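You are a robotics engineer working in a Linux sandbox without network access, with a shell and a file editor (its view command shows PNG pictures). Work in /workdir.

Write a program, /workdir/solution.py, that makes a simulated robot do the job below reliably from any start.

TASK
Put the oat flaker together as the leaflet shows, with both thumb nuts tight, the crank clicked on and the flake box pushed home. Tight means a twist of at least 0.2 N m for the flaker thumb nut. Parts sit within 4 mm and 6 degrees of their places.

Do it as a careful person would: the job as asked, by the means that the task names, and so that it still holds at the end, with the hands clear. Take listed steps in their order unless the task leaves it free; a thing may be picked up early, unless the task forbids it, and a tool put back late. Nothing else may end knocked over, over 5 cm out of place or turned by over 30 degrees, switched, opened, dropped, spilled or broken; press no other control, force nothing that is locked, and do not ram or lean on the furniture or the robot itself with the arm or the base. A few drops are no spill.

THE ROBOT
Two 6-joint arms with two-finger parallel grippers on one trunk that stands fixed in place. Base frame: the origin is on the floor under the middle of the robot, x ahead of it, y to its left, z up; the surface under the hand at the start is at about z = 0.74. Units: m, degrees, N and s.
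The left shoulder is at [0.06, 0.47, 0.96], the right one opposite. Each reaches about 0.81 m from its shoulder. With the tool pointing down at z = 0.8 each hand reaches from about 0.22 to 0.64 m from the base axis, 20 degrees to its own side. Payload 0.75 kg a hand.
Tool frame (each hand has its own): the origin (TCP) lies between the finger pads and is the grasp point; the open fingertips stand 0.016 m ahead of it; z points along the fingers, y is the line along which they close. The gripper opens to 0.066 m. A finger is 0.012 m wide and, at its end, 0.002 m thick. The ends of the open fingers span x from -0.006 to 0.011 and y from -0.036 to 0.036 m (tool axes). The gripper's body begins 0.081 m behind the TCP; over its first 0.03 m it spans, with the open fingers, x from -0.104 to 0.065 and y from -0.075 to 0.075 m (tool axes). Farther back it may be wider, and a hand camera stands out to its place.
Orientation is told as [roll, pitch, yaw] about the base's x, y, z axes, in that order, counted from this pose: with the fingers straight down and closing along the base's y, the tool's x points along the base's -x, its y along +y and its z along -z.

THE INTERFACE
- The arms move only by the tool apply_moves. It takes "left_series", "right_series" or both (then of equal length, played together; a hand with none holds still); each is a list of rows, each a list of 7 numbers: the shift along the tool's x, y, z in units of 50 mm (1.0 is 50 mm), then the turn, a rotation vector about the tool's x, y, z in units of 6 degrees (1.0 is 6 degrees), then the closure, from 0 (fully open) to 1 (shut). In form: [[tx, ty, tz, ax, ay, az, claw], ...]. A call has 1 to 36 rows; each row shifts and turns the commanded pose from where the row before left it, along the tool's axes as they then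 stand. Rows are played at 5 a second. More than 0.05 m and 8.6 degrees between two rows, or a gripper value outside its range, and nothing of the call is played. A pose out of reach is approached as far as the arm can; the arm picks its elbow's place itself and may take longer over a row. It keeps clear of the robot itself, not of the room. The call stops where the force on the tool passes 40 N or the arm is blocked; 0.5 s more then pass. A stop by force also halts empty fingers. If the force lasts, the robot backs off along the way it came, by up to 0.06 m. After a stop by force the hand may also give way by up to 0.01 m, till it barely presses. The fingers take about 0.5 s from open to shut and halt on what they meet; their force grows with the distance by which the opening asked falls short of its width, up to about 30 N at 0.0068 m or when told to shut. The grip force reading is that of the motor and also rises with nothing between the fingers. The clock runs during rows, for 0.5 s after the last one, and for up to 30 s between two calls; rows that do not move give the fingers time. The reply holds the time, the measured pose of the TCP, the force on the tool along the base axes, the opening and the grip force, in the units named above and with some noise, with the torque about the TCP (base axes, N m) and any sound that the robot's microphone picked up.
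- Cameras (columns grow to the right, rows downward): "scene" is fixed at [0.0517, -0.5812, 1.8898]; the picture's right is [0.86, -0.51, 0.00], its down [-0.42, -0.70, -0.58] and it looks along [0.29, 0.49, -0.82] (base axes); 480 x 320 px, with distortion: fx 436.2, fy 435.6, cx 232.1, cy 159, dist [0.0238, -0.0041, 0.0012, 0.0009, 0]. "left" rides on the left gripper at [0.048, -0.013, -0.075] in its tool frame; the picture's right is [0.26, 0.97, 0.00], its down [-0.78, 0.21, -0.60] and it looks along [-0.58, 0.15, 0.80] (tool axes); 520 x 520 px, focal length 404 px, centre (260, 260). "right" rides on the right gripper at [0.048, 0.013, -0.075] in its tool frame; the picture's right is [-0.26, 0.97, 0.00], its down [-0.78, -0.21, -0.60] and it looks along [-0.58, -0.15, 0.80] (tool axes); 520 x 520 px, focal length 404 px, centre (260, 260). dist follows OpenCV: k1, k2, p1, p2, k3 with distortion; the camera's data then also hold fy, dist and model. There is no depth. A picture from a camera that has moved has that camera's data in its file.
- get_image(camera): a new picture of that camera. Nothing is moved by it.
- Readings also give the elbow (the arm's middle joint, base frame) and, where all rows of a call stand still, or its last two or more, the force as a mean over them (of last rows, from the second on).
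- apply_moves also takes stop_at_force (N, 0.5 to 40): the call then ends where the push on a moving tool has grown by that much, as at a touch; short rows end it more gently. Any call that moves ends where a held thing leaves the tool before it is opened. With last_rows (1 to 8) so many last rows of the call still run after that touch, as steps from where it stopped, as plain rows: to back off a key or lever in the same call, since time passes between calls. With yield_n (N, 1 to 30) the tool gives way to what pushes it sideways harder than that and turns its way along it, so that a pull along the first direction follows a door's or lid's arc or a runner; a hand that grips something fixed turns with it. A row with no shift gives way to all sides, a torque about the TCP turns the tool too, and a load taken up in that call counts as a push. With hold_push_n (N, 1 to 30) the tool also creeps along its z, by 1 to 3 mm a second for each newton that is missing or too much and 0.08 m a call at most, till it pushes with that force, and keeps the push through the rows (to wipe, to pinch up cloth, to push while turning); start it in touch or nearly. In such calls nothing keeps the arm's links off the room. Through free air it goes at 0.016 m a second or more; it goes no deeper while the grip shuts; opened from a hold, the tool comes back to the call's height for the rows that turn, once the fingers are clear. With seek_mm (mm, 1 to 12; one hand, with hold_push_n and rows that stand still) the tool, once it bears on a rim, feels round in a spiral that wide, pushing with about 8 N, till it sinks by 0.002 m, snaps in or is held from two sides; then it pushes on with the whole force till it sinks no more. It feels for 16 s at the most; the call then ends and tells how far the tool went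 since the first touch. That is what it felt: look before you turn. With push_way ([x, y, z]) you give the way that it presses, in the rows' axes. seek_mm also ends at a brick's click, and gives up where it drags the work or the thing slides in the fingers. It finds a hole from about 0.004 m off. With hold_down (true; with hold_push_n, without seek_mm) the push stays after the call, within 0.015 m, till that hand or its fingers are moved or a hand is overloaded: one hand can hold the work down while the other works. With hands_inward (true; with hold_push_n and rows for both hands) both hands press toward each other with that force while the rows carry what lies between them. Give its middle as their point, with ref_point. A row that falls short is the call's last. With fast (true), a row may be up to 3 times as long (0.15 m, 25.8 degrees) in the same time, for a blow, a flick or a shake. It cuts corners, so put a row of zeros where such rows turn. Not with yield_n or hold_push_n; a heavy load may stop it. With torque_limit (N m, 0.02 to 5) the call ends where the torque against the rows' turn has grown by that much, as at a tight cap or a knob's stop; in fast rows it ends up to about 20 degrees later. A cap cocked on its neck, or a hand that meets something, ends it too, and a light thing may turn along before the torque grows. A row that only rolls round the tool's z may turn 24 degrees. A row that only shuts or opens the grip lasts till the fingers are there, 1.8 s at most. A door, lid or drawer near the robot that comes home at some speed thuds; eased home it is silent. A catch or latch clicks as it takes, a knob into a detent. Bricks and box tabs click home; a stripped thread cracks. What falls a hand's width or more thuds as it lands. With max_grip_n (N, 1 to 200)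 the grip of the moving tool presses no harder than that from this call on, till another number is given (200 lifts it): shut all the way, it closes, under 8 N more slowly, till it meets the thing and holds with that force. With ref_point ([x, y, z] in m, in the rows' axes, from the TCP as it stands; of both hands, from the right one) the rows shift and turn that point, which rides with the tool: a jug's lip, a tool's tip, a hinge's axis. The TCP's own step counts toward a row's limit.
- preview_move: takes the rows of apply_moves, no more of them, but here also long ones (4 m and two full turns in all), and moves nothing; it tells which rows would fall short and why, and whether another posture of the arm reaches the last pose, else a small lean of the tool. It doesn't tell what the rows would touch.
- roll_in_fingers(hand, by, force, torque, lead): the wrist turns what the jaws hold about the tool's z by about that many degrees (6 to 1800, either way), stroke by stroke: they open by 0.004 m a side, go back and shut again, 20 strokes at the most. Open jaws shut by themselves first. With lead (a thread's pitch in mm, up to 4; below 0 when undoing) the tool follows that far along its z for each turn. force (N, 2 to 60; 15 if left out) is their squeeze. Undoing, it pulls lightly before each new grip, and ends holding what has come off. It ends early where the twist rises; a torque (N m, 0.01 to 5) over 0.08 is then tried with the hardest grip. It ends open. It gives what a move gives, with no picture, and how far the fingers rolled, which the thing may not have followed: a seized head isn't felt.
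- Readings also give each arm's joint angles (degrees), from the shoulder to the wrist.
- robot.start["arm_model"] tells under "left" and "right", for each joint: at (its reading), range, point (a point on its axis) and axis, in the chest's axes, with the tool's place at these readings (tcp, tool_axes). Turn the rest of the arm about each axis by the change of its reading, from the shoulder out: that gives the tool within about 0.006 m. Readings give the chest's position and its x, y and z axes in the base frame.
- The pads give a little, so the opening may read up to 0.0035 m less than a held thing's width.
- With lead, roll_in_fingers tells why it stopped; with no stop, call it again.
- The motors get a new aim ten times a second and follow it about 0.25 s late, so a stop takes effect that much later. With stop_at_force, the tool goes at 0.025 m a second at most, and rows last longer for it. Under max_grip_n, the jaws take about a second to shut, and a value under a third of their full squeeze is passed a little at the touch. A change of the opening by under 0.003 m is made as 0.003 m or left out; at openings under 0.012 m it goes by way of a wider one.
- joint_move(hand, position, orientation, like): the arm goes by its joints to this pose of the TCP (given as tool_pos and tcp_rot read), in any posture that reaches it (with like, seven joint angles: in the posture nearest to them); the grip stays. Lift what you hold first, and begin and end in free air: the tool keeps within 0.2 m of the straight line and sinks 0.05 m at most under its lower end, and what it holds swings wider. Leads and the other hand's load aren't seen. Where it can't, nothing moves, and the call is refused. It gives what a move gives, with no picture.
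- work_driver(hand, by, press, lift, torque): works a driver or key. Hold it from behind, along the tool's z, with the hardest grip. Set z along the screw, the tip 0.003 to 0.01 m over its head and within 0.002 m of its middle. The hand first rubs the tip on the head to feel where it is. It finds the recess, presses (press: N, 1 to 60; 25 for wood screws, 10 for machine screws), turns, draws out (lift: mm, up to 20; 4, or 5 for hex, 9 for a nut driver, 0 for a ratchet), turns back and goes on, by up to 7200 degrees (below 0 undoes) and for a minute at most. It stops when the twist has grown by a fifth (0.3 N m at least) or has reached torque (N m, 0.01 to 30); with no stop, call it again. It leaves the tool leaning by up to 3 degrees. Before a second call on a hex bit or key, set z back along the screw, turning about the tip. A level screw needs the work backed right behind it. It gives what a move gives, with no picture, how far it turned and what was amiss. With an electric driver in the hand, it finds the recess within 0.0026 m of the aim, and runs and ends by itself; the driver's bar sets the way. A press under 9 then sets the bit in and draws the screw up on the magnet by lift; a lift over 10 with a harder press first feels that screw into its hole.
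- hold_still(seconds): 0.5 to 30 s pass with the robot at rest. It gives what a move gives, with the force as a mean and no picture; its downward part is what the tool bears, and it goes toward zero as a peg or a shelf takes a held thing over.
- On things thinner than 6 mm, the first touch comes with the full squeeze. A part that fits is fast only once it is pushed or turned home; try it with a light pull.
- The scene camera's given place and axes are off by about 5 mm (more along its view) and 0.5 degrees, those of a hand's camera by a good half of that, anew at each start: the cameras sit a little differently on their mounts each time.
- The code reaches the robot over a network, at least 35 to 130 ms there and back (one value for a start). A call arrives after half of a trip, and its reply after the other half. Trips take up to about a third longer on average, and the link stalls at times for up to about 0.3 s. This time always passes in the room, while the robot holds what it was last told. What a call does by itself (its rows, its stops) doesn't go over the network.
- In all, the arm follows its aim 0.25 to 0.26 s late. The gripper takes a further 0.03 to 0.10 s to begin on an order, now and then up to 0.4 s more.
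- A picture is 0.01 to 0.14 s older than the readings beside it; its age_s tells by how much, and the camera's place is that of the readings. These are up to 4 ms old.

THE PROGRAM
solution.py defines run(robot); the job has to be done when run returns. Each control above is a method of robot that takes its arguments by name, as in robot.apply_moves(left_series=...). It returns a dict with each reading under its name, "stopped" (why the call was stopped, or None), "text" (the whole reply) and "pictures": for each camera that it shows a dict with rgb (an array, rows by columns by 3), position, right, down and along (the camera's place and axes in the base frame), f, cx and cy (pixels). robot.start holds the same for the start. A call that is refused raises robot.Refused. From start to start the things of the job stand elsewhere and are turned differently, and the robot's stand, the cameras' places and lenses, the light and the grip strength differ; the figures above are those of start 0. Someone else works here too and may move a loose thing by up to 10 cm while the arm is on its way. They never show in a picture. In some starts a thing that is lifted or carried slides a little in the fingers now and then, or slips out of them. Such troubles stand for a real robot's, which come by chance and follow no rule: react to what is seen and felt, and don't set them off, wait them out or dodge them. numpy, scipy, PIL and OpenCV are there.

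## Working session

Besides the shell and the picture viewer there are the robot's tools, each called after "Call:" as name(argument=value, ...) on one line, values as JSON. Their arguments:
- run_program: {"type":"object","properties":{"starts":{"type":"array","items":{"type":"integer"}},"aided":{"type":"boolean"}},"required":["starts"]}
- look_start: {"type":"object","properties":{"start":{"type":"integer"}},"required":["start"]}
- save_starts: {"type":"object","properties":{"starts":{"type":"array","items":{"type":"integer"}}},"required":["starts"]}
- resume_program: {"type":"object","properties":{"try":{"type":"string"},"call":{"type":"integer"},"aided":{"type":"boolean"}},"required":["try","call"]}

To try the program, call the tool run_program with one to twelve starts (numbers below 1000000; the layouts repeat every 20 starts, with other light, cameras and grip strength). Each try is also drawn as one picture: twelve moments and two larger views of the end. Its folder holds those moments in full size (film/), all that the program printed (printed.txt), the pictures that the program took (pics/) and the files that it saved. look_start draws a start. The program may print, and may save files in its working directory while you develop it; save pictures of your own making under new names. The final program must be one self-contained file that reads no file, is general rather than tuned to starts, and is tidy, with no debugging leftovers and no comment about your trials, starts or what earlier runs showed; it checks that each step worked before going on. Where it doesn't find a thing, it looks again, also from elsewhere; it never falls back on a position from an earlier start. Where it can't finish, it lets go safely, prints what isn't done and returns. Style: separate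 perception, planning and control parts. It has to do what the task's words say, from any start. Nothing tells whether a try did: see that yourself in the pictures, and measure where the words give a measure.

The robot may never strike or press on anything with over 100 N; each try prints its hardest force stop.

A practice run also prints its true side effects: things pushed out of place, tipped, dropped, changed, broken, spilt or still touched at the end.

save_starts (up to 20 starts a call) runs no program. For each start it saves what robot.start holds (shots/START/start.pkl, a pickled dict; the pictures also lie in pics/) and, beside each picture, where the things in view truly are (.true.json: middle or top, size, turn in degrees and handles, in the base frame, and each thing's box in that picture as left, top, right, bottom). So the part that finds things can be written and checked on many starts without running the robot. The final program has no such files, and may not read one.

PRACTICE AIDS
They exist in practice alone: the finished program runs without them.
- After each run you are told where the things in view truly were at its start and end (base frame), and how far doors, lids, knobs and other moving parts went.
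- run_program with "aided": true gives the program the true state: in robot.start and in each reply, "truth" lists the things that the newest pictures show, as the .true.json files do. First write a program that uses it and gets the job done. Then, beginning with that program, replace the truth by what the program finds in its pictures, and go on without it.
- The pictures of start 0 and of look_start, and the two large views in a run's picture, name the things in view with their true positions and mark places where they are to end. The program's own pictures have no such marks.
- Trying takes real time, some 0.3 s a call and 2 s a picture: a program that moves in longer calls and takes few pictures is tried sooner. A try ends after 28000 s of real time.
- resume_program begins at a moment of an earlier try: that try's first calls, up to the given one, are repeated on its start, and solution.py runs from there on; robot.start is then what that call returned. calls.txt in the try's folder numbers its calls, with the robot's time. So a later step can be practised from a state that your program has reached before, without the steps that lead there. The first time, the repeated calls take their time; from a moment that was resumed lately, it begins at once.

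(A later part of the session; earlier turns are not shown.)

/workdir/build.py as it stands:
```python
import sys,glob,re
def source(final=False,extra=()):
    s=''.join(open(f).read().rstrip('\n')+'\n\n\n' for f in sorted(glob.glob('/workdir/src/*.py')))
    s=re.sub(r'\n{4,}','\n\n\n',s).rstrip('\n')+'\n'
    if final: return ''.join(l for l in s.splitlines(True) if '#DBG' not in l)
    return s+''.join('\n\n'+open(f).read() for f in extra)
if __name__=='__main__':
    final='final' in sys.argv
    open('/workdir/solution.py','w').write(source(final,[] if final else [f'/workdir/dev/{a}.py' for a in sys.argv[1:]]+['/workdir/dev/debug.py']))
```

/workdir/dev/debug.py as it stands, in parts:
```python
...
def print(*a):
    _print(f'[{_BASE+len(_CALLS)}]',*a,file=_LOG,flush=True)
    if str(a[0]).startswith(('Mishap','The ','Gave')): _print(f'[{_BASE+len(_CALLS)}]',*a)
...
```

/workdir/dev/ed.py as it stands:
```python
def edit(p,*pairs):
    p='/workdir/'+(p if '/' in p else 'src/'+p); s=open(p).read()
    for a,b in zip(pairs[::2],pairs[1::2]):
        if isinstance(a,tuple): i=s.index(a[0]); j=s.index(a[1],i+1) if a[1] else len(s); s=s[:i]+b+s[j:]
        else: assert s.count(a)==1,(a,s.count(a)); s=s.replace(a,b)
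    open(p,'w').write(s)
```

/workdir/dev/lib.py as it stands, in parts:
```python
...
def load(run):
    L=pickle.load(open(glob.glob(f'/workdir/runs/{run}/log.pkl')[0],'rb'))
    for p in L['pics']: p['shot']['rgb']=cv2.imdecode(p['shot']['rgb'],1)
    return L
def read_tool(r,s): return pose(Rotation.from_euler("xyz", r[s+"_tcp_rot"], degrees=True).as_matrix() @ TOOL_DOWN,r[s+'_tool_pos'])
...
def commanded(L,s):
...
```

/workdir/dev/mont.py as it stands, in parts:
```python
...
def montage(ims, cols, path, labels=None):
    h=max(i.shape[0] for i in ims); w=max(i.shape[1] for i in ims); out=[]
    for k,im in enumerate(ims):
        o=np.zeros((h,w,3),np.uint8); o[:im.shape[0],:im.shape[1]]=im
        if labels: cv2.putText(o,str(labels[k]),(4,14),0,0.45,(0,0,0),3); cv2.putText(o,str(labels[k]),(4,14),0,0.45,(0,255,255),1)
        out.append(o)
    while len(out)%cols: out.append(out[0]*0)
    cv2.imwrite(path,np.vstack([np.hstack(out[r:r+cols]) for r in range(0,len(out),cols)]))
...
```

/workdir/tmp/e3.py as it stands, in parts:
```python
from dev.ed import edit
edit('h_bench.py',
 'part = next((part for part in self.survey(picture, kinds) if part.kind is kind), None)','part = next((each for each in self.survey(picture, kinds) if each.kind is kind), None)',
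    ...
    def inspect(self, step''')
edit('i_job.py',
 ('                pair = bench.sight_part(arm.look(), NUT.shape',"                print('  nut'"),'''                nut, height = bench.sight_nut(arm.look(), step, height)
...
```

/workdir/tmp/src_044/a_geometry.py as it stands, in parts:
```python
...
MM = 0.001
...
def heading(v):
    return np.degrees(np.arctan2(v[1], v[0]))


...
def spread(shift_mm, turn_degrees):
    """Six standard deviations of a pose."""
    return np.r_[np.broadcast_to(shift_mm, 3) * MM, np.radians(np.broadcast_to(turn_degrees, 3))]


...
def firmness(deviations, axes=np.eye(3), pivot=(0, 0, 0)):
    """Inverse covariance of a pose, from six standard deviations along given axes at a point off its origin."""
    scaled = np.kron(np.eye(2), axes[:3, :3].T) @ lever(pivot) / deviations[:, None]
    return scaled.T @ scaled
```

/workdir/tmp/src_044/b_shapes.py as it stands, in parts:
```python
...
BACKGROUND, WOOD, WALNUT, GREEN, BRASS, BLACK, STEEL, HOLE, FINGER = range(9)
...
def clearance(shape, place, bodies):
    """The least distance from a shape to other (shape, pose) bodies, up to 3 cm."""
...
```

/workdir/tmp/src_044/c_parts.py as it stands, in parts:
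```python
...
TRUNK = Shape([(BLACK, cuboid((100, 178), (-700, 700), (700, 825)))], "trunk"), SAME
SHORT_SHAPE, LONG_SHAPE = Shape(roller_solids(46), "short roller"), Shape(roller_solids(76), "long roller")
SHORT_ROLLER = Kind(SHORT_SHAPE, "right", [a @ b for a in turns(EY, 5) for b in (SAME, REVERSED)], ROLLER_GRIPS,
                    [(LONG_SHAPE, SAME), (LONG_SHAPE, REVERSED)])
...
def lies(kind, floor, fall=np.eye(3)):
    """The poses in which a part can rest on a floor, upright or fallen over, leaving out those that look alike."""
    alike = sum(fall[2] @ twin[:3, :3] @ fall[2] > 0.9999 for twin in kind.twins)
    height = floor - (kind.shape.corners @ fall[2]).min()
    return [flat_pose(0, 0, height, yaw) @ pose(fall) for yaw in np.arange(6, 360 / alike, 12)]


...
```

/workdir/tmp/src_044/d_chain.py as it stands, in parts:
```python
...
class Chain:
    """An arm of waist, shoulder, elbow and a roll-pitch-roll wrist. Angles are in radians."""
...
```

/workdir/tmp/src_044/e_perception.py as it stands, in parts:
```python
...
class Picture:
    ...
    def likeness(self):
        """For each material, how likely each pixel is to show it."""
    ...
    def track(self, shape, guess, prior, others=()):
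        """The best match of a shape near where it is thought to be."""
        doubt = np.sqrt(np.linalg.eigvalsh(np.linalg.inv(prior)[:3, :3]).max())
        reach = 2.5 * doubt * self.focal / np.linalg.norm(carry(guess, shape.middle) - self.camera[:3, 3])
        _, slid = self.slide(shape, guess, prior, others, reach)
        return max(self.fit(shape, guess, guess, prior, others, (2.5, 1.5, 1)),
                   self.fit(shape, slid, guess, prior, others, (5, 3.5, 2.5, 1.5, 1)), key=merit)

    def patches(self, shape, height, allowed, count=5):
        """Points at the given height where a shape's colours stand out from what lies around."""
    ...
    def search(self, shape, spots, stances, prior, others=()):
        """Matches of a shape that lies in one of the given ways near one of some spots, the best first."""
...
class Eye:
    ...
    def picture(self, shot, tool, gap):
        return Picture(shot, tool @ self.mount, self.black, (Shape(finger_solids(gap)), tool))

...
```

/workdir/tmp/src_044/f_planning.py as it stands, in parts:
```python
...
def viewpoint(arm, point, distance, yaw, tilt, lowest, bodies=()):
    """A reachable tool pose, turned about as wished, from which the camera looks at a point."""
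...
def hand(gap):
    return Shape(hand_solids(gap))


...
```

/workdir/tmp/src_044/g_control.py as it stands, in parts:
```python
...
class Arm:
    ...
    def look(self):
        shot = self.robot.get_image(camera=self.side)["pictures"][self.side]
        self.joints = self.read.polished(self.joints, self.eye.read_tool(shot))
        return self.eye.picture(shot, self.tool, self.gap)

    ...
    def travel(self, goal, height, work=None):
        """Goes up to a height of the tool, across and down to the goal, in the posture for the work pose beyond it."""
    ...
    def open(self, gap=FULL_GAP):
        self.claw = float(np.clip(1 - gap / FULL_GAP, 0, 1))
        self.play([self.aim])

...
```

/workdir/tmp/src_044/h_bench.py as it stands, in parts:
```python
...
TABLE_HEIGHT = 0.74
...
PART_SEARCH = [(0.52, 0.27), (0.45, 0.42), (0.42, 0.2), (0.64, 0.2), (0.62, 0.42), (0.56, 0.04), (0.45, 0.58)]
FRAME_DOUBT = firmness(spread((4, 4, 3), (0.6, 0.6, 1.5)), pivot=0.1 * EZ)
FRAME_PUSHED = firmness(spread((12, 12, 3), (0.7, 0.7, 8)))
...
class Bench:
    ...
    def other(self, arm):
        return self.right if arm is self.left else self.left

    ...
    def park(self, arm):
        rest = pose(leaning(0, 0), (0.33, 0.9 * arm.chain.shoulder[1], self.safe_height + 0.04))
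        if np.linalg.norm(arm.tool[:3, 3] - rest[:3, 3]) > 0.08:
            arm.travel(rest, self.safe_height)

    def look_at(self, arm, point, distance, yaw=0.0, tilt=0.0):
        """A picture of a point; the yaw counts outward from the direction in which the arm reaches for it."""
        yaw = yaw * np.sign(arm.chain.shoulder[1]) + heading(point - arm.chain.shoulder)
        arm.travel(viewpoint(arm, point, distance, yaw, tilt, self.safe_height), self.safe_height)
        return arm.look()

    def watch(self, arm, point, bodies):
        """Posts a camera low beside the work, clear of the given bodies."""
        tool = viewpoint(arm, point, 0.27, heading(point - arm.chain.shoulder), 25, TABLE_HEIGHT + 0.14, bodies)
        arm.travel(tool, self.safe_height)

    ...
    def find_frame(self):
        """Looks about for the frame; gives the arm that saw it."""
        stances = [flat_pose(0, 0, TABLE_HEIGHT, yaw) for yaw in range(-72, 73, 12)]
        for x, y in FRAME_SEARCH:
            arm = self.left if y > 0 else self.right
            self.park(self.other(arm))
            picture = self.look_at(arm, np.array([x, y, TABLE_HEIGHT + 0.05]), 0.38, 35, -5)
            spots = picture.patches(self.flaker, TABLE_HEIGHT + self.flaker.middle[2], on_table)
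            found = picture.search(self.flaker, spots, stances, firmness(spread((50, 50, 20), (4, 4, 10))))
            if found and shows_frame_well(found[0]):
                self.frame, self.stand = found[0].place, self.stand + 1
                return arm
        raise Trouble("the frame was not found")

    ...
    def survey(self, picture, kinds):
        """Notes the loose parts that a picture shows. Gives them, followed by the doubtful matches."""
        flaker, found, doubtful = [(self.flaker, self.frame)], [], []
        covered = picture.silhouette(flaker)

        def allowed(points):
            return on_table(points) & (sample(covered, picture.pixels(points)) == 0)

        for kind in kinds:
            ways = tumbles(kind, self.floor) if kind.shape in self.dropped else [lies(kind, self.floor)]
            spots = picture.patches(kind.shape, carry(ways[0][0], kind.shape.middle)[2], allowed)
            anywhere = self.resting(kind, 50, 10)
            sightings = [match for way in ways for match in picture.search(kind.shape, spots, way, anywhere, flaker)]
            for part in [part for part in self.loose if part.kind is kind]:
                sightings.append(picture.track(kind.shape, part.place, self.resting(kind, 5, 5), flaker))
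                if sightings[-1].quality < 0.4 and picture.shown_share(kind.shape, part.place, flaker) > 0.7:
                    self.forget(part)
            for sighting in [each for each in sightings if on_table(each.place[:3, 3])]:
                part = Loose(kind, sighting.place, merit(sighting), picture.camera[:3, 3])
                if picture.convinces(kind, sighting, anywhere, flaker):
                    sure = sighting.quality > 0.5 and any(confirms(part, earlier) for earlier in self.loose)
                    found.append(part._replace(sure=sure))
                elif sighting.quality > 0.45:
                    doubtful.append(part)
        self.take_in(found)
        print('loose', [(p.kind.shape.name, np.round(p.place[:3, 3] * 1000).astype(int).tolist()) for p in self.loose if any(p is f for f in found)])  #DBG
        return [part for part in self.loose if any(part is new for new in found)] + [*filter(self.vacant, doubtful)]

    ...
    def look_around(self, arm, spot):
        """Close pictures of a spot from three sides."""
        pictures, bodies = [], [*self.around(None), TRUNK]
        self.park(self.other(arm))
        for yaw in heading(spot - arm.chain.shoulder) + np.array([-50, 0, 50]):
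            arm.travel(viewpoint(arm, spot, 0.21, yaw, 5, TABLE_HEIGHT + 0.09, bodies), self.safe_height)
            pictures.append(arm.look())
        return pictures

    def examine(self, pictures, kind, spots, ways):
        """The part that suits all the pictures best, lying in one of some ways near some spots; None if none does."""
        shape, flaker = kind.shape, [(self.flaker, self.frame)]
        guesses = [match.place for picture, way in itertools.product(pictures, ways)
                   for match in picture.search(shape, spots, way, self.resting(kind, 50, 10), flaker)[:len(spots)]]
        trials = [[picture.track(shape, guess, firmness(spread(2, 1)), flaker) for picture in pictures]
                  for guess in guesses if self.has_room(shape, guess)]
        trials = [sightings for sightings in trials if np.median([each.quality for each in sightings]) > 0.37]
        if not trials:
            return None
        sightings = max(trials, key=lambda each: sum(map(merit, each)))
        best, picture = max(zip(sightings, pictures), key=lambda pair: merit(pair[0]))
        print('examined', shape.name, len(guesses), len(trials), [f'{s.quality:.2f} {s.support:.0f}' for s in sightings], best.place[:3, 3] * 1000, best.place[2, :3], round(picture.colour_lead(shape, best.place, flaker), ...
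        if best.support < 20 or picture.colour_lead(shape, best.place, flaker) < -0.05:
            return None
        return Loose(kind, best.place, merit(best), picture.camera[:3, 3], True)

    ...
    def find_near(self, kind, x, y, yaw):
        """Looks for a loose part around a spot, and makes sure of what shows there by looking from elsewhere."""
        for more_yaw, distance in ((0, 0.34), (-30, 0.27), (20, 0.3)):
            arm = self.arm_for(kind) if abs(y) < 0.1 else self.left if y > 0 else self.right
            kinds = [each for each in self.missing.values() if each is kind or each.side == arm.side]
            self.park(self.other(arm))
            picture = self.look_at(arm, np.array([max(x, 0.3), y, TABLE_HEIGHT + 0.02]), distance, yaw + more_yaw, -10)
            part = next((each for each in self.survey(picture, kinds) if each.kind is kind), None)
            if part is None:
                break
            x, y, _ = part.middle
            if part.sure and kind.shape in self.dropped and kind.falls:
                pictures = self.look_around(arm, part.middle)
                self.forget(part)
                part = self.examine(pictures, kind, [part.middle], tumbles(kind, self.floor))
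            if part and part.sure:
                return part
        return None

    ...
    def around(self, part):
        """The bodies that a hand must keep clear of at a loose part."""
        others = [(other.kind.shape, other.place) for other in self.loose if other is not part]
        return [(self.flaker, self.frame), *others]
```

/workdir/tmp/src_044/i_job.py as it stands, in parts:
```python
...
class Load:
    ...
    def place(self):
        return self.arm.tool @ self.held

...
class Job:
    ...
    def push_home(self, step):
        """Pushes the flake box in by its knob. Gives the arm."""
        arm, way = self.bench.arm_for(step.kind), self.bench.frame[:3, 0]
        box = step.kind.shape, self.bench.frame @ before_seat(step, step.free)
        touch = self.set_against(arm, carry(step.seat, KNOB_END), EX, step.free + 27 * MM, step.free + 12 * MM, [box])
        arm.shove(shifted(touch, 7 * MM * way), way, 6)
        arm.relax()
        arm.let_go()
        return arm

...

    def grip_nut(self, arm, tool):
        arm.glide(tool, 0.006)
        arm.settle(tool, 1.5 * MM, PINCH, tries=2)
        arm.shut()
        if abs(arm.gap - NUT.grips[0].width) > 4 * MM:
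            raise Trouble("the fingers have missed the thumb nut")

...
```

View /workdir/tmp/a.jpg

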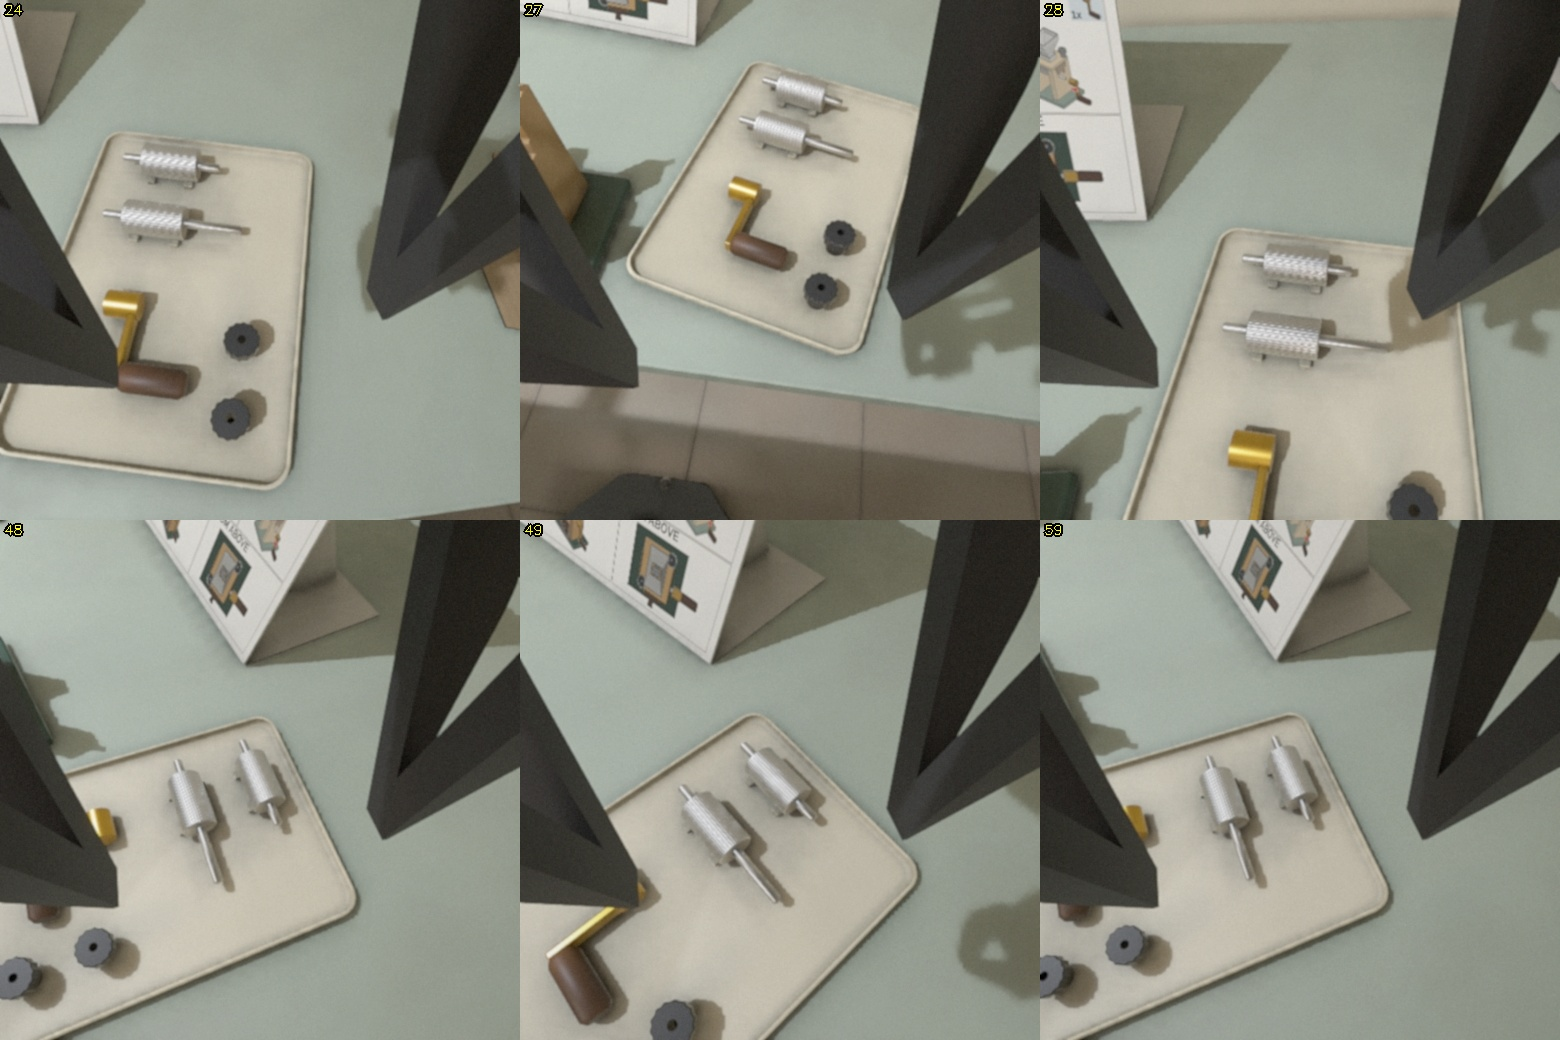

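```bash
cd /workdir; grep -n "def convinces" -A16 src/e_perception.py; grep -n "def search" -A22 src/e_perception.py; grep -n "def patches" -A22 src/e_perception.py; grep "search short roller" runs/044_start110/trace.txt | head -8 | cut -c1-200; grep "loose" runs/044_start110/trace.txt | head -6 | cut -c1-200
```

```text
265:    def convinces(self, kind, sighting, prior, others=()):
266-        """Whether a match is good, shows most of the part and beats the parts that look like it."""
267-        whole = (self.outline(kind.shape, sighting.place).weights ** 2).sum()
268-        if sighting.quality < 0.45 or sighting.support < 0.35 * whole:
269-            return False
270-        rivals = [self.fit(shape, sighting.place @ flip, sighting.place @ flip, prior, others, (1.5, 1))
271-                  for shape, flip in kind.rivals]
272-        return all(merit(sighting) > merit(rival) + 1.5 for rival in rivals)
273-
274-
275-def merit(sighting):
276-    """Edge points that were found, less a share of those that were looked for."""
277-    return sighting.support * (1 - 0.3 / max(sighting.quality, 0.01))
278-
279-
280-def doubt_of(sighting):
281-    """Covariance of a sighting's place."""
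237:    def search(self, shape, spots, stances, prior, others=()):
238-        """Matches of a shape that lies in one of the given ways near one of some spots, the best first."""
239-        found = []
240-        for spot in spots:
241-            reach = 0.8 * shape.radius * self.focal / np.linalg.norm(spot - self.camera[:3, 3])
242-            guesses = [shifted(stance, (spot - carry(stance, shape.middle)) * (1, 1, 0)) for stance in stances]
243-            found += sorted((self.slide(shape, guess, prior, others, reach) for guess in guesses),
244-                            key=lambda match: -match[0])[:2]
245-        best = [place for score, place in sorted(found, key=lambda match: -match[0])[:6] if score > 0]
246-        return sorted((self.fit(shape, place, place, prior, others, (6, 4, 2.5, 1.5, 1)) for place in best),
247-                      key=merit, reverse=True)
248-
249-    def shown_share(self, shape, place, others=()):
250-        """The share of a shape's edges that this picture should show."""
251-        shown = self.usable(self.outline(shape, place, [*others, *self.fingers]))
252-        return shown.weights.sum() / max(1, self.outline(shape, place).weights.sum())
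253-
254-    def colour_lead(self, shape, place, others):
255-        """How much better the colours where a shape should show suit it than they suit what lies behind it."""
256-        rows, columns = 4 * np.array(np.nonzero((self.silhouette([(shape, place)]) * self.clear)[::4, ::4]))
257-        rays = self.rays(np.c_[columns, rows])
258-        own, behind = (self.first_hits(rays, bodies)[1] for bodies in ([(shape, place), *others], others))
259-        telling = (own != behind) & (np.isin(own, TELLING) | np.isin(behind, TELLING))
222:    def patches(self, shape, height, allowed, count=5):
223-        """Points at the given height where a shape's colours stand out from what lies around."""
224-        materials = np.intersect1d(shape.materials, TELLING)
225-        weight = (self.likeness[materials if len(materials) else [STEEL, BLACK]].sum(0) * self.clear)[::4, ::4]
226-        grid = np.dstack(np.meshgrid(np.arange(0, self.size[0], 4), np.arange(0, self.size[1], 4)))
227-        points = self.on_level(grid, height)
228-        radius = shape.radius * self.focal / np.linalg.norm(self.on_level(self.centre, height) - self.camera[:3, 3])
229-        near, far = (cv2.GaussianBlur(weight, (0, 0), radius / part) for part in (10, 4))
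230-        weight = (near - far) * allowed(points)
231-        found = []
232-        while len(found) < count and weight.max() > 0.03:
233-            found.append(points[np.unravel_index(weight.argmax(), weight.shape)])
234-            weight[np.linalg.norm(points - found[-1], axis=2) < 0.8 * shape.radius] = 0
235-        return found
236-
237-    def search(self, shape, spots, stances, prior, others=()):
238-        """Matches of a shape that lies in one of the given ways near one of some spots, the best first."""
239-        found = []
240-        for spot in spots:
241-            reach = 0.8 * shape.radius * self.focal / np.linalg.norm(spot - self.camera[:3, 3])
242-            guesses = [shifted(stance, (spot - carry(stance, shape.middle)) * (1, 1, 0)) for stance in stances]
243-            found += sorted((self.slide(shape, guess, prior, others, reach) for guess in guesses),
244-                            key=lambda match: -match[0])[:2]
[108]   pic24 search short roller q0.98 s14 at [ 310.7 -387.5  758.1] 179.6 
[111]   pic25 search short roller q0.34 s13 at [ 158.2 -259.4  758.2] 178.4 
[114]   pic26 search short roller q0.37 s16 at [ 307.2 -293.3  758.2] 179.2 
[117]   pic27 search short roller q0.30 s13 at [ 227.7 -155.4  758.2] 89.7 
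[120]   pic28 search short roller q0.56 s50 at [ 568.7 -185.4  759.3] 167.2 
[123]   pic29 search short roller q0.31 s12 at [ 574.8 -201.1  758.4] 157.5 
[126]   pic30 search short roller q0.48 s18 at [788.7  43.1 758.2] 99.9 
[129]   pic31 search short roller q0.42 s18 at [771.7  53.4 758.3] 121.2 
[108] loose [('crank', [497, -147, 753]), ('thumb nut', [451, -249, 743]), ('thumb nut', [398, -237, 743]), ('long roller', [569, -185, 758])]
[111] loose [('crank', [496, -145, 752]), ('thumb nut', [450, -248, 742]), ('thumb nut', [397, -236, 743])]
[114] loose [('thumb nut', [397, -236, 743])]
[117] loose [('crank', [498, -146, 752]), ('thumb nut', [452, -249, 742]), ('thumb nut', [398, -236, 743])]
[120] loose [('long roller', [569, -185, 759]), ('thumb nut', [452, -250, 742])]
[123] loose []
```

```bash
cd /workdir/dev && cat > t31.py <<'E'
from lib import *
run=sys.argv[1]; L=load(run)
true=[f['result'][0] for p in L['pics'] for f in p['fits'] if f['name']=='short roller' and f['kind']=='track' and f['result'][3]>60][0]
ims=[]
for n in map(int,sys.argv[2:]):
    pic=picture(L['pics'][n]); sh=SHORT_SHAPE
    sp=pic.patches(sh,.758,on_table,12)
    s=pic.track(sh,true,firmness(spread((5,5,2.2),(.5,.5,5))))
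    print(n,[int(1000*np.linalg.norm(p-true[:3,3])) for p in sp],'track q%.2f s%.0f'%(s.quality,s.support),[ '%.2f %.0f %.0f'%(m.quality,m.support,1000*np.linalg.norm(m.place[:3,3]-true[:3,3])) for m in pic.search(sh,sp[:5],lies(SHORT_ROLLER,.743),firmness(spread((50,50,2.2),(.5,.5,10))))])
    w=pic.likeness[[STEEL,BLACK]].sum(0)*pic.clear
    ims.append(np.dstack([(w*255).astype('uint8')[::-1,::-1]]*3).copy())
montage(ims,3,'/workdir/tmp/a.jpg',sys.argv[2:])
E
python t31.py 044_start110 24 27 28; grep -n "def likeness" -B1 -A22 ../src/e_perception.py; for d in ../runs/0{37,40,41,44}*; do awk '/CHECKPOINT fit short/{f=1} f&&/search short roller/{n++} /plan short/{printf "%d ", n; exit}' $d/trace.txt; done
```

```text
24 [235, 183, 382, 10, 358, 59, 163, 29, 46, 193, 29, 46] track q0.43 s28 ['0.92 14 375', '0.98 12 379', '0.42 28 2', '0.42 28 2', '0.79 12 366', '0.89 10 381']
27 [403, 414, 231, 190, 388, 374, 23, 396, 359, 347, 61, 14] track q0.47 s26 ['0.00 0 424', '0.30 23 212', '0.29 12 406', '0.22 13 190', '0.21 16 208', '0.11 8 196']
28 [189, 4, 63, 172, 64, 178, 205, 32, 148] track q0.44 s34 ['0.56 50 65', '0.56 50 65', '0.54 48 65', '0.54 48 65', '0.45 36 2', '0.43 35 2']
57-    @cached_property
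58:    def likeness(self):
59-        """For each material, how likely each pixel is to show it."""
60-        colours = tones(self.rgb) - np.float32(self.black)
61-        odds = np.zeros((FINGER + 1, *self.level.shape), np.float32)
62-        for material, share, mean, deviation in PALETTE:
63-            scaled = (colours - np.float32(mean)) / np.float32(deviation)
64-            odds[material] += share / np.prod(deviation) * (1 + np.einsum("ijk,ijk->ij", scaled, scaled) / 5) ** -4
65-        return odds / odds.sum(0)
66-
67-    @cached_property
68-    def evidence(self):
69-        """Half-size maps for searching: edges by direction, then materials; zero where nothing shows."""
70-        maps = []
71-        for angle in np.arange(DIRECTIONS) * np.pi / DIRECTIONS:
72-            slope = cv2.addWeighted(self.slopes[0], np.cos(angle), self.slopes[1], np.sin(angle), 0)
73-            maps.append(np.sqrt(np.einsum("ijk,ijk->ij", slope, slope)) / self.level)
74-        edges = np.maximum(0, maps - 2 * np.roll(maps, DIRECTIONS // 2, axis=0)) ** 2
75-        maps = [cv2.dilate(edge / (edge + 0.04 ** 2), np.ones((4, 4))) - 0.3 for edge in edges]
76-        maps += list(self.likeness - 0.4)
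77-        return np.pad([cv2.pyrDown(one * self.clear) for one in maps], [(0, 0)] + [(SEARCH_BORDER,) * 2] * 2)
78-
79-    def pixels(self, points):
80-        local = carry(inverse(self.camera), points)
2 4 2 3 4 2 7 7 3 2 20 3 3 8 2 23 3 2 2 3 7 24 2 2 3 3 3 3 11 4 2 4 3 2 3 2 3 2 7 2 3 44 2 3 3 4 4 2 
```

View /workdir/tmp/a.jpg

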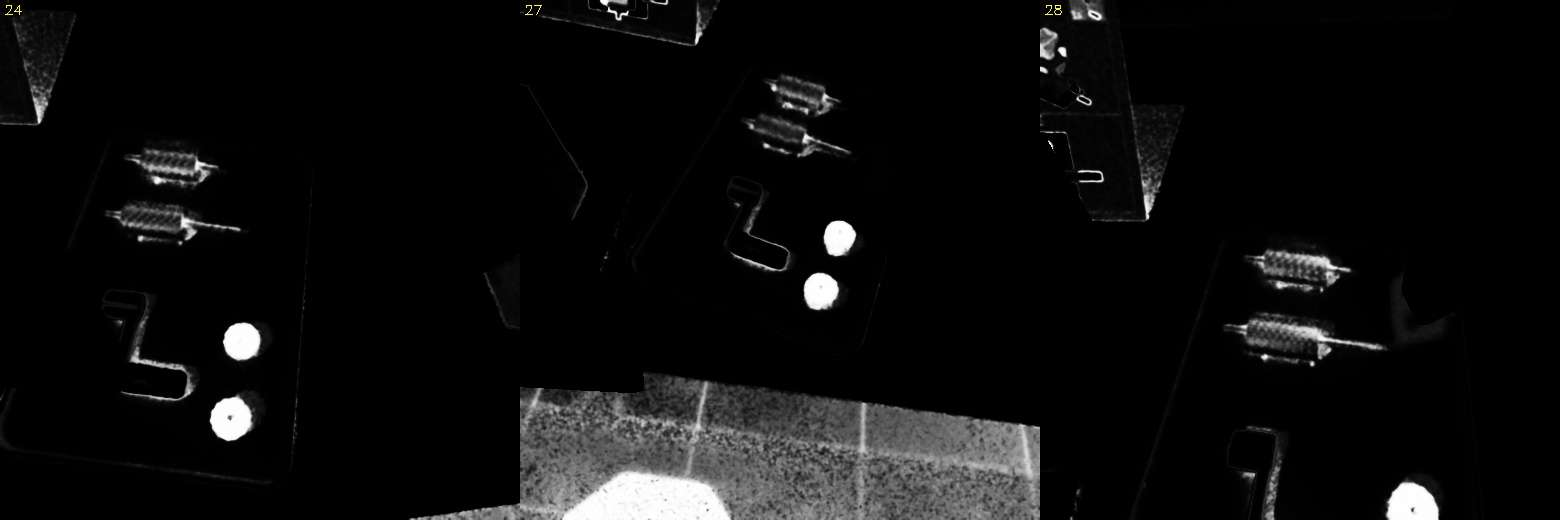

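```bash
cd /workdir && python - <<'E'
from dev.ed import edit
edit('h_bench.py',
('    def look_at(self','    def watch(self'),
'''    def look_at(self, arm, point, distance, yaw=0.0, tilt=0.0, lowest=None):
        """A picture of a point; the yaw counts outward from the direction in which the arm reaches for it.

        The hand stays above everything, unless it is given a lowest height to go down to among the known things.
        """
        yaw = yaw * np.sign(arm.chain.shoulder[1]) + heading(point - arm.chain.shoulder)
        bodies = [*self.around(None), TRUNK] if lowest else []
        arm.travel(viewpoint(arm, point, distance, yaw, tilt, lowest or self.safe_height, bodies), self.safe_height)
        return arm.look()

''',
('        pictures, bodies = [], [*self.around(None), TRUNK]','    def examine('),
'''        self.park(self.other(arm))
        return [self.look_at(arm, spot, 0.21, yaw, 5, TABLE_HEIGHT + 0.09) for yaw in (-50, 0, 50)]

''',
'''                elif sighting.quality > 0.45:
                    doubtful.append(part)
''','''                elif sighting.quality > 0.4 and sighting.support > 18:
                    doubtful.append(part)
''',
'''        for more_yaw, distance in ((0, 0.34), (-30, 0.27), (20, 0.3)):
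''','''        for more_yaw, distance, lowest in PART_VIEWS:
''',
'''            picture = self.look_at(arm, np.array([max(x, 0.3), y, TABLE_HEIGHT + 0.02]), distance, yaw + more_yaw, -10)
''','''            spot = np.array([max(x, 0.3), y, TABLE_HEIGHT + 0.02])
            picture = self.look_at(arm, spot, distance, yaw + more_yaw, -10, lowest)
''',
'''FRAME_DOUBT = ''','''# Yaw, distance and lowest height of the looks at a spot, which come closer as long as a match stays in doubt.
PART_VIEWS = [(0, 0.34, None), (-30, 0.27, None), (25, 0.22, TABLE_HEIGHT + 0.13), (-20, 0.22, TABLE_HEIGHT + 0.13)]
FRAME_DOUBT = ''')
E
cd dev && cat > t32.py <<'E'
from lib import *
import re
for d in sorted(sum((glob.glob(f'/workdir/runs/{a}*') for a in sys.argv[1:]),[])):
    tr=open(d+'/trace.txt').read(); ms=re.findall(r'\[(\d+)\] +>> apply_moves left.*?body; short by (\S+)',tr)
    if ms:
        L=pickle.load(open(d+'/log.pkl','rb')); ch=Chain(L['start']['arm_model']['left'],L['start']['chest position'])
        for c,by in ms:
            r=L['calls'][int(c)-1][2]; T=read_tool(r,'left'); C=[C for i,C,_ in commanded(L,'left') if i==int(c)][0]
            print(d[-12:],c,by,'tcp',T[:3,3]*1000,'z',T[:3,2],'wrist',np.round((T[:3,3]-ch.lengths[2]*T[:3,2])*1000),'cmd wrist',np.round((C[:3,3]-ch.lengths[2]*C[:3,2])*1000),'clear %.0f %.0f'%(1000*clearance(hand(0),T,[TRUNK]),1000*clearance(hand(0),C,[TRUNK])))
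E
python t32.py 037 040 041 044; grep -h "touch \[" ../runs/044*/trace.txt | grep -v "0.94\|0.9 " | cut -c1-60 | tr '\n' ' '; W=200 ../tr.sh 044_start112 883 926 "cam |track|shove" 2>/dev/null | head
```

```text
/037_start52 780 0.009 tcp [278.3  26.3 818.6] z [ 0.68 -0.05 -0.74] wrist [143.  36. 965.] cmd wrist [144.  36. 949.] clear 1 -10
/037_start55 745 0.006 tcp [267.1  40.9 805. ] z [ 0.57 -0.06 -0.82] wrist [154.  52. 969.] cmd wrist [155.  55. 964.] clear -3 -5
/040_start65 801 0.003 tcp [275.9  27.1 802.2] z [ 0.58 -0.02 -0.82] wrist [161.  31. 965.] cmd wrist [163.  30. 962.] clear 2 2
/041_start72 812 0.006 tcp [276.6  21.6 808.6] z [ 0.61 -0.04 -0.79] wrist [155.  29. 967.] cmd wrist [158.  31. 962.] clear -0 -1
/041_start92 930 0.01 tcp [278.2  31.8 818.2] z [ 0.67 -0.06 -0.74] wrist [144.  44. 966.] cmd wrist [147.  46. 951.] clear -0 -7
/041_start98 769 0.004 tcp [276.8  33.8 802.6] z [ 0.57  0.01 -0.82] wrist [162.  33. 966.] cmd wrist [165.  35. 962.] clear 2 2
044_start112 882 0.008 tcp [276.3  28.6 819.7] z [ 0.68 -0.06 -0.73] wrist [141.  41. 966.] cmd wrist [142.  42. 950.] clear 0 -10
044_start112 902 0.006 tcp [276.   27.9 818.3] z [ 0.67 -0.06 -0.74] wrist [141.  39. 965.] cmd wrist [144.  40. 950.] clear -1 -9
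044_start115 902 0.004 tcp [276.6  43.3 810.3] z [ 0.63 -0.05 -0.77] wrist [150.  52. 965.] cmd wrist [151.  54. 953.] clear 1 -7
[907] touch [ 0.57  0.   -0.82] [874] touch [ 0.57  0.   -0.82] [933] touch [ 0.57  0.   -0.82] [932] touch [ 0.2  -0.74 -0.64] [869] touch [ 0.57  0.   -0.82] [1091] touch [ 0.57  0.   -0.82] [862] touch [ 0.64  0.   -0.77] [878] touch [ 0.64  0.   -0.77] [899] touch [ 0.64  0.   -0.77] [898] touch [ 0.64  0.   -0.77] [832] touch [ 0.57  0.   -0.82] [919] touch [ 0.5   0.   -0.87] [889] touch [ 0.57  0.   -0.82] [893] pic162 track flaker q0.56 s478 at [439.7 39.6 738.6] -1.0 [1. 0.1 -1.2 0.3 -0.3 0.1]
[896] pic163 track flaker q0.53 s391 at [440.1 38.6 738.2] -1.0 [0.9 -0.5 -1.6 0.1 -0.3 -0.]
[896] pic163 track flake box q0.38 s40 at [395.3 40.2 752.5] -0.4 [2. 0.8 -1. 3.5 -0.2 0.6]
[896] pic163 track flake box q0.39 s36 at [405.6 39.1 751.3] 1.9 [-8.6 0.1 -1. 4.5 -8.3 3.3]
[896] pic163 track flake box q0.05 s4 at [434.1 38. 751.7] -0.1 [-1.2 -0.7 0.5 1.1 0.4 0.9]
[896] cam [-8.64 0.05 -1.04 4.49 -8.34 3.28] sd [2.3 2.6 4.8 1.3 1.3 0.9]
[896] inspect flake box 0 [-7.9 -0.8 -2.2 4.3 -8.4 3.2] [-21. 0. 1. 0. 0. 0.]
[899] pic164 track flaker q0.54 s380 at [441. 39.9 737.4] -0.9 [1.6 1.5 -2.4 0.4 -0.3 0.1]
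[899] pic164 track flake box q0.55 s57 at [395.1 40.1 753.7] -0.3 [0.9 -0.5 1.1 -0.3 -0.5 0.6]
[899] pic164 track flake box q0.49 s45 at [409.2 39.9 755.8] -1.0 [-6. -0.3 4.3 -0.5 -12. -0.2]
```

```bash
cd /workdir && grep -n "fitting(BOX" src/c_parts.py && python - <<'E'
from dev.ed import edit
edit('i_job.py','step.free + 27 * MM, step.free + 12 * MM','step.free + 19 * MM, step.free + 11 * MM',
'''    def grip_nut(self, arm, tool):
''','''    def grip_nut(self, arm, tool):
        """Lowers the open fingers round a nut and shuts them on it."""
''')
E
python dev/res.py 044_start110:105 one
```

```text
186:    fitting(BOX, (-4.8, 0, 13), (1, 0, -0.06), 42, 95, (-120, 0, 55)),
044_start110:105 146.2
140264
```

Call:
resume_program(try="044_start110", call=105)

```text
start 110: the program ran to its end; ended at 409 s after 161 calls; force stops 0; side effects: none; picture: runs/045_start110/film.png
truly, at the start (base frame, m): short-axle roller middle [0.634, -0.194, 0.759], turned -151.0 degrees; long-axle roller middle [0.567, -0.194, 0.759], turned 144.0 degrees; bearing block middle [0.425, 0.367, 0.758], turned -83.0 degrees; bearing block middle [0.417, 0.431, 0.758], turned -83.0 degrees; flaker cover middle [0.517, 0.401, 0.755], turned -83.0 degrees; hopper middle [0.622, 0.402, 0.78], turned 7.0 degrees; flake box middle [0.517, 0.5, 0.77], turned -83.0 degrees; flaker thumb nut middle [0.452, -0.244, 0.757], turned -103.0 degrees; flaker thumb nut middle [0.399, -0.232, 0.757], turned -103.0 degrees; crank middle [0.462, -0.172, 0.755], turned 167.0 degrees; oat flaker frame middle [0.575, 0.13, 0.817], turned -90.0 degrees; flaker fittings tray middle [0.52, -0.198, 0.745], turned -103.0 degrees; flaker parts tray middle [0.517, 0.439, 0.745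], turned -83.0 degrees
truly, at the end (base frame, m): short-axle roller middle [0.445, 0.038, 0.832], turned -171.0 degrees; long-axle roller middle [0.57, -0.193, 0.759], turned -13.0 degrees; bearing block middle [0.425, 0.367, 0.758], turned -83.0 degrees; bearing block middle [0.417, 0.431, 0.758], turned -83.0 degrees; flaker cover middle [0.517, 0.401, 0.755], turned -83.0 degrees; hopper middle [0.622, 0.402, 0.78], turned 7.0 degrees; flake box middle [0.517, 0.5, 0.77], turned -83.0 degrees; flaker thumb nut middle [0.456, -0.243, 0.757], turned -103.0 degrees; flaker thumb nut middle [0.402, -0.23, 0.757], turned -103.0 degrees; crank middle [0.466, -0.17, 0.755], turned 167.0 degrees; flaker parts tray middle [0.517, 0.439, 0.745], turned -83.0 degrees; brown gift box left lid wing middle [0.415, -0.582, 0.741], turned to 0.0 degrees (shut 90.0, open 0.0); brown gift box lid flap middle [0.515, -0.489, 0.741], turned to 0.0 degrees (shut 90.0, open 0.0); brown gift box lid middle [0.515, -0.585, 0.741], turned to 0.0 degrees (shut 90.0, open 0.0); brown gift box left back ear middle [0.405, -0.686, 0.741], turned to 0.0 degrees (shut 90.0, open 0.0); flaker fittings tray middle [0.523, -0.197, 0.745], turned -103.0 degrees
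truly, parts that move: brown gift box lid flap turns from 90 (shut) to 0 (open) degrees: 0 at the start, 0 to 0 on the way, 0 at the end; brown gift box left lid wing turns from 90 (shut) to 0 (open) degrees: 0 at the start, 0 to 0 on the way, 0 at the end; brown gift box lid turns from 90 (shut) to 0 (open) degrees: 0 at the start, 0 to 0 on the way, 0 at the end; brown gift box right lid wing turns from 90 (shut) to 0 (open) degrees: 0 at the start, 0 to 0 on the way, 0 at the end; brown gift box back wall turns from 90 (shut) to 0 (open) degrees: -0 at the start, -0 to -0 on the way, -0 at the end; brown gift box left back ear turns from 90 (shut) to 0 (open) degrees: 0 at the start, 0 to 0 on the way, 0 at the end
real 287s cpu 45s pics 41
```

```bash
cd /workdir && grep "short roller\|Mishap" runs/045_start110/trace.txt | grep -v "q0.00" | head -60 | cut -c1-130
```

```text
[106] CHECKPOINT fit short roller
[109]   pic0 search short roller q0.45 s32 at [ 569.1 -185.2  758.6] 167.3 
[112]   pic1 search short roller q0.48 s35 at [ 569.3 -185.5  758.3] 167.3 
[115]   pic2 search short roller q0.38 s17 at [ 306.6 -303.1  758.2] 178.9 
[118]   pic3 search short roller q0.32 s14 at [ 228.6 -156.3  758.1] 90.5 
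[121]   pic4 search short roller q0.56 s51 at [ 568.6 -185.4  759.4] 167.2 
[121] loose [('long roller', [569, -185, 759]), ('short roller', [632, -200, 759]), ('thumb nut', [452, -249, 743])]
[124]   pic5 search short roller q0.45 s33 at [ 569.1 -185.6  758.3] 167.2 
[124]   pic5 track short roller q0.34 s24 at [ 632.  -200.8  759.1] 167.4 [ 0.2 -0.6  0.5  0.  -0.   0.9]
[127]   pic6 search short roller q0.35 s12 at [ 572.8 -201.8  758.1] 164.2 
[130]   pic7 search short roller q0.53 s18 at [789.9  44.2 758.3] 100.1 
[130] loose [('crank', [498, -147, 753]), ('short roller', [790, 44, 758])]
[133]   pic8 search short roller q0.46 s20 at [769.4  51.6 758.6] 119.2 
[133]   pic8 track short roller q0.19 s8 at [786.9  46.7 758.2] 104.4 [-3.   2.5 -0.1  0.  -0.   4.3]
[133] loose [('short roller', [769, 52, 759])]
[137]   pic9 search short roller q0.31 s15 at [769.2  48.4 758.1] 106.1 
[137]   pic9 track short roller q0.30 s15 at [768.5  53.8 759.2] 113.2 [-0.9  2.2  0.5  0.  -0.1 -5.9]
[141]   pic10 search short roller q0.36 s16 at [ 307.7 -474.1  758.2] 180.0 
[144]   pic11 search short roller q0.40 s17 at [680.  407.  758.1] 6.3 
[147]   pic12 search short roller q0.24 s12 at [712.6 403.8 758.5] 8.6 
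[150]   pic13 search short roller q0.39 s21 at [279.1 347.6 758.3] 90.3 
[153]   pic14 search short roller q0.47 s19 at [769.   16.5 757.9] 69.7 
[158]   pic15 search short roller q0.48 s20 at [775.8  56.6 758.1] 120.8 
[162]   pic16 search short roller q0.34 s17 at [773.4  50.1 757.3] 107.5 
[168]   pic17 search short roller q0.29 s21 at [642.  430.6 758.1] 3.7 
[173]   pic18 search short roller q0.63 s15 at [ 569.1 -185.1  758.1] 160.7 
[178]   pic19 search short roller q0.48 s20 at [318.8 457.8 758.2] 0.1 
[181]   pic20 search short roller q0.45 s18 at [300.8 595.3 758.1] 143.7 
[185]   pic21 search short roller q0.38 s15 at [164.3 580.4 758.5] 2.1 
[191]   pic22 search short roller q0.43 s14 at [ 312.4 -343.6  758.1] 0.1 
[194]   pic23 search short roller q0.37 s9 at [ 234.9 -363.2  758.3] 140.4 
[197]   pic24 search short roller q0.39 s7 at [ 225.7 -241.6  758.2] 119.2 
[200]   pic25 search short roller q0.59 s42 at [ 568.8 -186.1  757.6] 167.2 
[200] loose [('long roller', [569, -186, 757]), ('thumb nut', [451, -249, 742]), ('short roller', [632, -201, 758])]
[203]   pic26 search short roller q0.58 s39 at [ 568.8 -186.   758.2] 167.3 
[203]   pic26 track short roller q0.43 s29 at [ 631.7 -201.2  757.7] 167.1 [ 0.   0.1  0.1  0.  -0.  -0.1]
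[206]   pic27 search short roller q0.45 s22 at [ 630.9 -200.3  757.6] 167.0 
[206]   pic27 track short roller q0.44 s21 at [ 631.3 -200.2  757.4] 167.1 [-0.4  1.1 -0.3 -0.  -0.  -0.1]
[206] loose [('long roller', [568, -186, 758]), ('short roller', [631, -200, 758])]
[209]   pic28 search short roller q0.50 s34 at [ 568.8 -185.9  758.3] 167.3 
[209]   pic28 track short roller q0.47 s31 at [ 631.6 -201.   757.8] 167.2 [ 0.7 -0.7  0.1  0.  -0.   0.2]
[209] loose [('long roller', [569, -186, 758]), ('thumb nut', [451, -249, 743]), ('short roller', [632, -201, 758]), ('thumb nut',
[213]   pic29 search short roller q0.58 s59 at [ 568.1 -186.1  758.2] 166.7 
[213]   pic29 track short roller q0.56 s52 at [ 630.8 -201.   757.9] 166.9 [-0.8 -0.1  0.1  0.1 -0.  -0.3]
[213] loose [('long roller', [568, -186, 757]), ('short roller', [631, -201, 758])]
[213] plan short roller cost 61 width 30 gap 44 pick z [ 0.39  0.26 -0.88] x-96 m16 put z [ 0.26  0.33 -0.91] x-87 m12 
[219]   pic30 track short roller q0.70 s67 at [ 631.5 -200.8  757. ] 166.5 [ 0.7  0.2 -0.9 -0.3  0.1 -0.4]
[221]   pic31 track short roller q0.72 s89 at [ 631.9 -200.8  757.1] 166.5 [ 0.4 -0.   0.1 -0.1  0.   0. ]
[230]   pic32 track short roller q0.63 s87 at [ 632.  -203.1  794.3] 167.2 [ 0.8  1.2 -1.3  1.5 -0.2  0.6]
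[237]   pic33 track short roller q0.76 s104 at [446.3  31.6 892.7] 178.2 [ 0.1  0.3 -0.8  1.2  0.   0. ]
[238]   pic34 track short roller q0.69 s41 at [450.1  33.1 893.3] 178.9 [ 0.7  1.3 -0.7  0.5 -0.   0.2]
[240]   pic35 track short roller q0.77 s107 at [446.9  28.4 877.7] 177.4 [ 0.   0.   0.   0.   0.  -0.1]
[241]   pic36 track short roller q0.66 s41 at [450.8  30.  878.6] 178.2 [ 0.1  0.1  0.1  0.1 -0.   0. ]
[252]   pic37 track short roller q0.64 s77 at [446.5  31.9 834.5] 177.9 [-0.1 -0.1  0.2  0.1  0.1  0.1]
[253]   pic38 track short roller q0.40 s9 at [450.5  33.8 834.9] 178.4 [ 0.2  0.4 -0.3  0.  -0.   0. ]
[258]   pic39 track short roller q0.60 s52 at [446.4  30.7 833.1] -2.4 [-0.3 -1.1  1.3 -1.4  1.  -0.5]
[258]   pic40 track short roller q0.58 s15 at [449.9  33.8 832. ] -1.7 [-0.6  0.5 -0.9 -0.2  0.  -0.1]
[258] inspect short roller None [-0.3 -1.   1.2 -1.3  0.5 -0.4] [0. 0. 0. 0. 0. 0.]
```

```bash
cd /workdir; python build.py final && python dev/lint.py && cp -r src tmp/src_046 && awk 'length>120' solution.py | wc -l; grep -n "DBG\|open(\|import " solution.py | grep -v "arm.open\|self.open\|def open"; sed -n 1,22p solution.py
```

```text
unused def run
no doc block_solids
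no doc __init__
no doc __init__
no doc __init__
no doc misses
no doc __init__
no doc __init__
no doc worked_out
check 1404 def open(self, gap=FULL_GAP):
check 1943 print(f"Mishap: {trouble}.")
check 2245 print("The oat flaker is put together.")
check 2248 print(f"Gave up, as {trouble}. Not fitted: {', '.join(missing)}.")
check 2252 print(f"The hands could not be taken clear, as {trouble}.")
2252 lines
0
7:import copy
8:import itertools
9:from collections import namedtuple
10:from functools import cache, cached_property
11:from typing import NamedTuple, Sequence
13:import cv2
14:import numpy as np
15:from numpy.lib.stride_tricks import sliding_window_view
16:from scipy.optimize import least_squares
17:from scipy.spatial import ConvexHull
18:from scipy.spatial.transform import Rotation
"""Puts the oat flaker together with two soft arms, guided by the hand cameras.

The parts are found by matching their shapes to the pictures. The same matching calibrates
the arms, measures how a part lies in the fingers and checks that it sits in its place.
"""

import copy
import itertools
from collections import namedtuple
from functools import cache, cached_property
from typing import NamedTuple, Sequence

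import cv2
import numpy as np
from numpy.lib.stride_tricks import sliding_window_view
from scipy.optimize import least_squares
from scipy.spatial import ConvexHull
from scipy.spatial.transform import Rotation


# ======================================================================================
# Geometry
```

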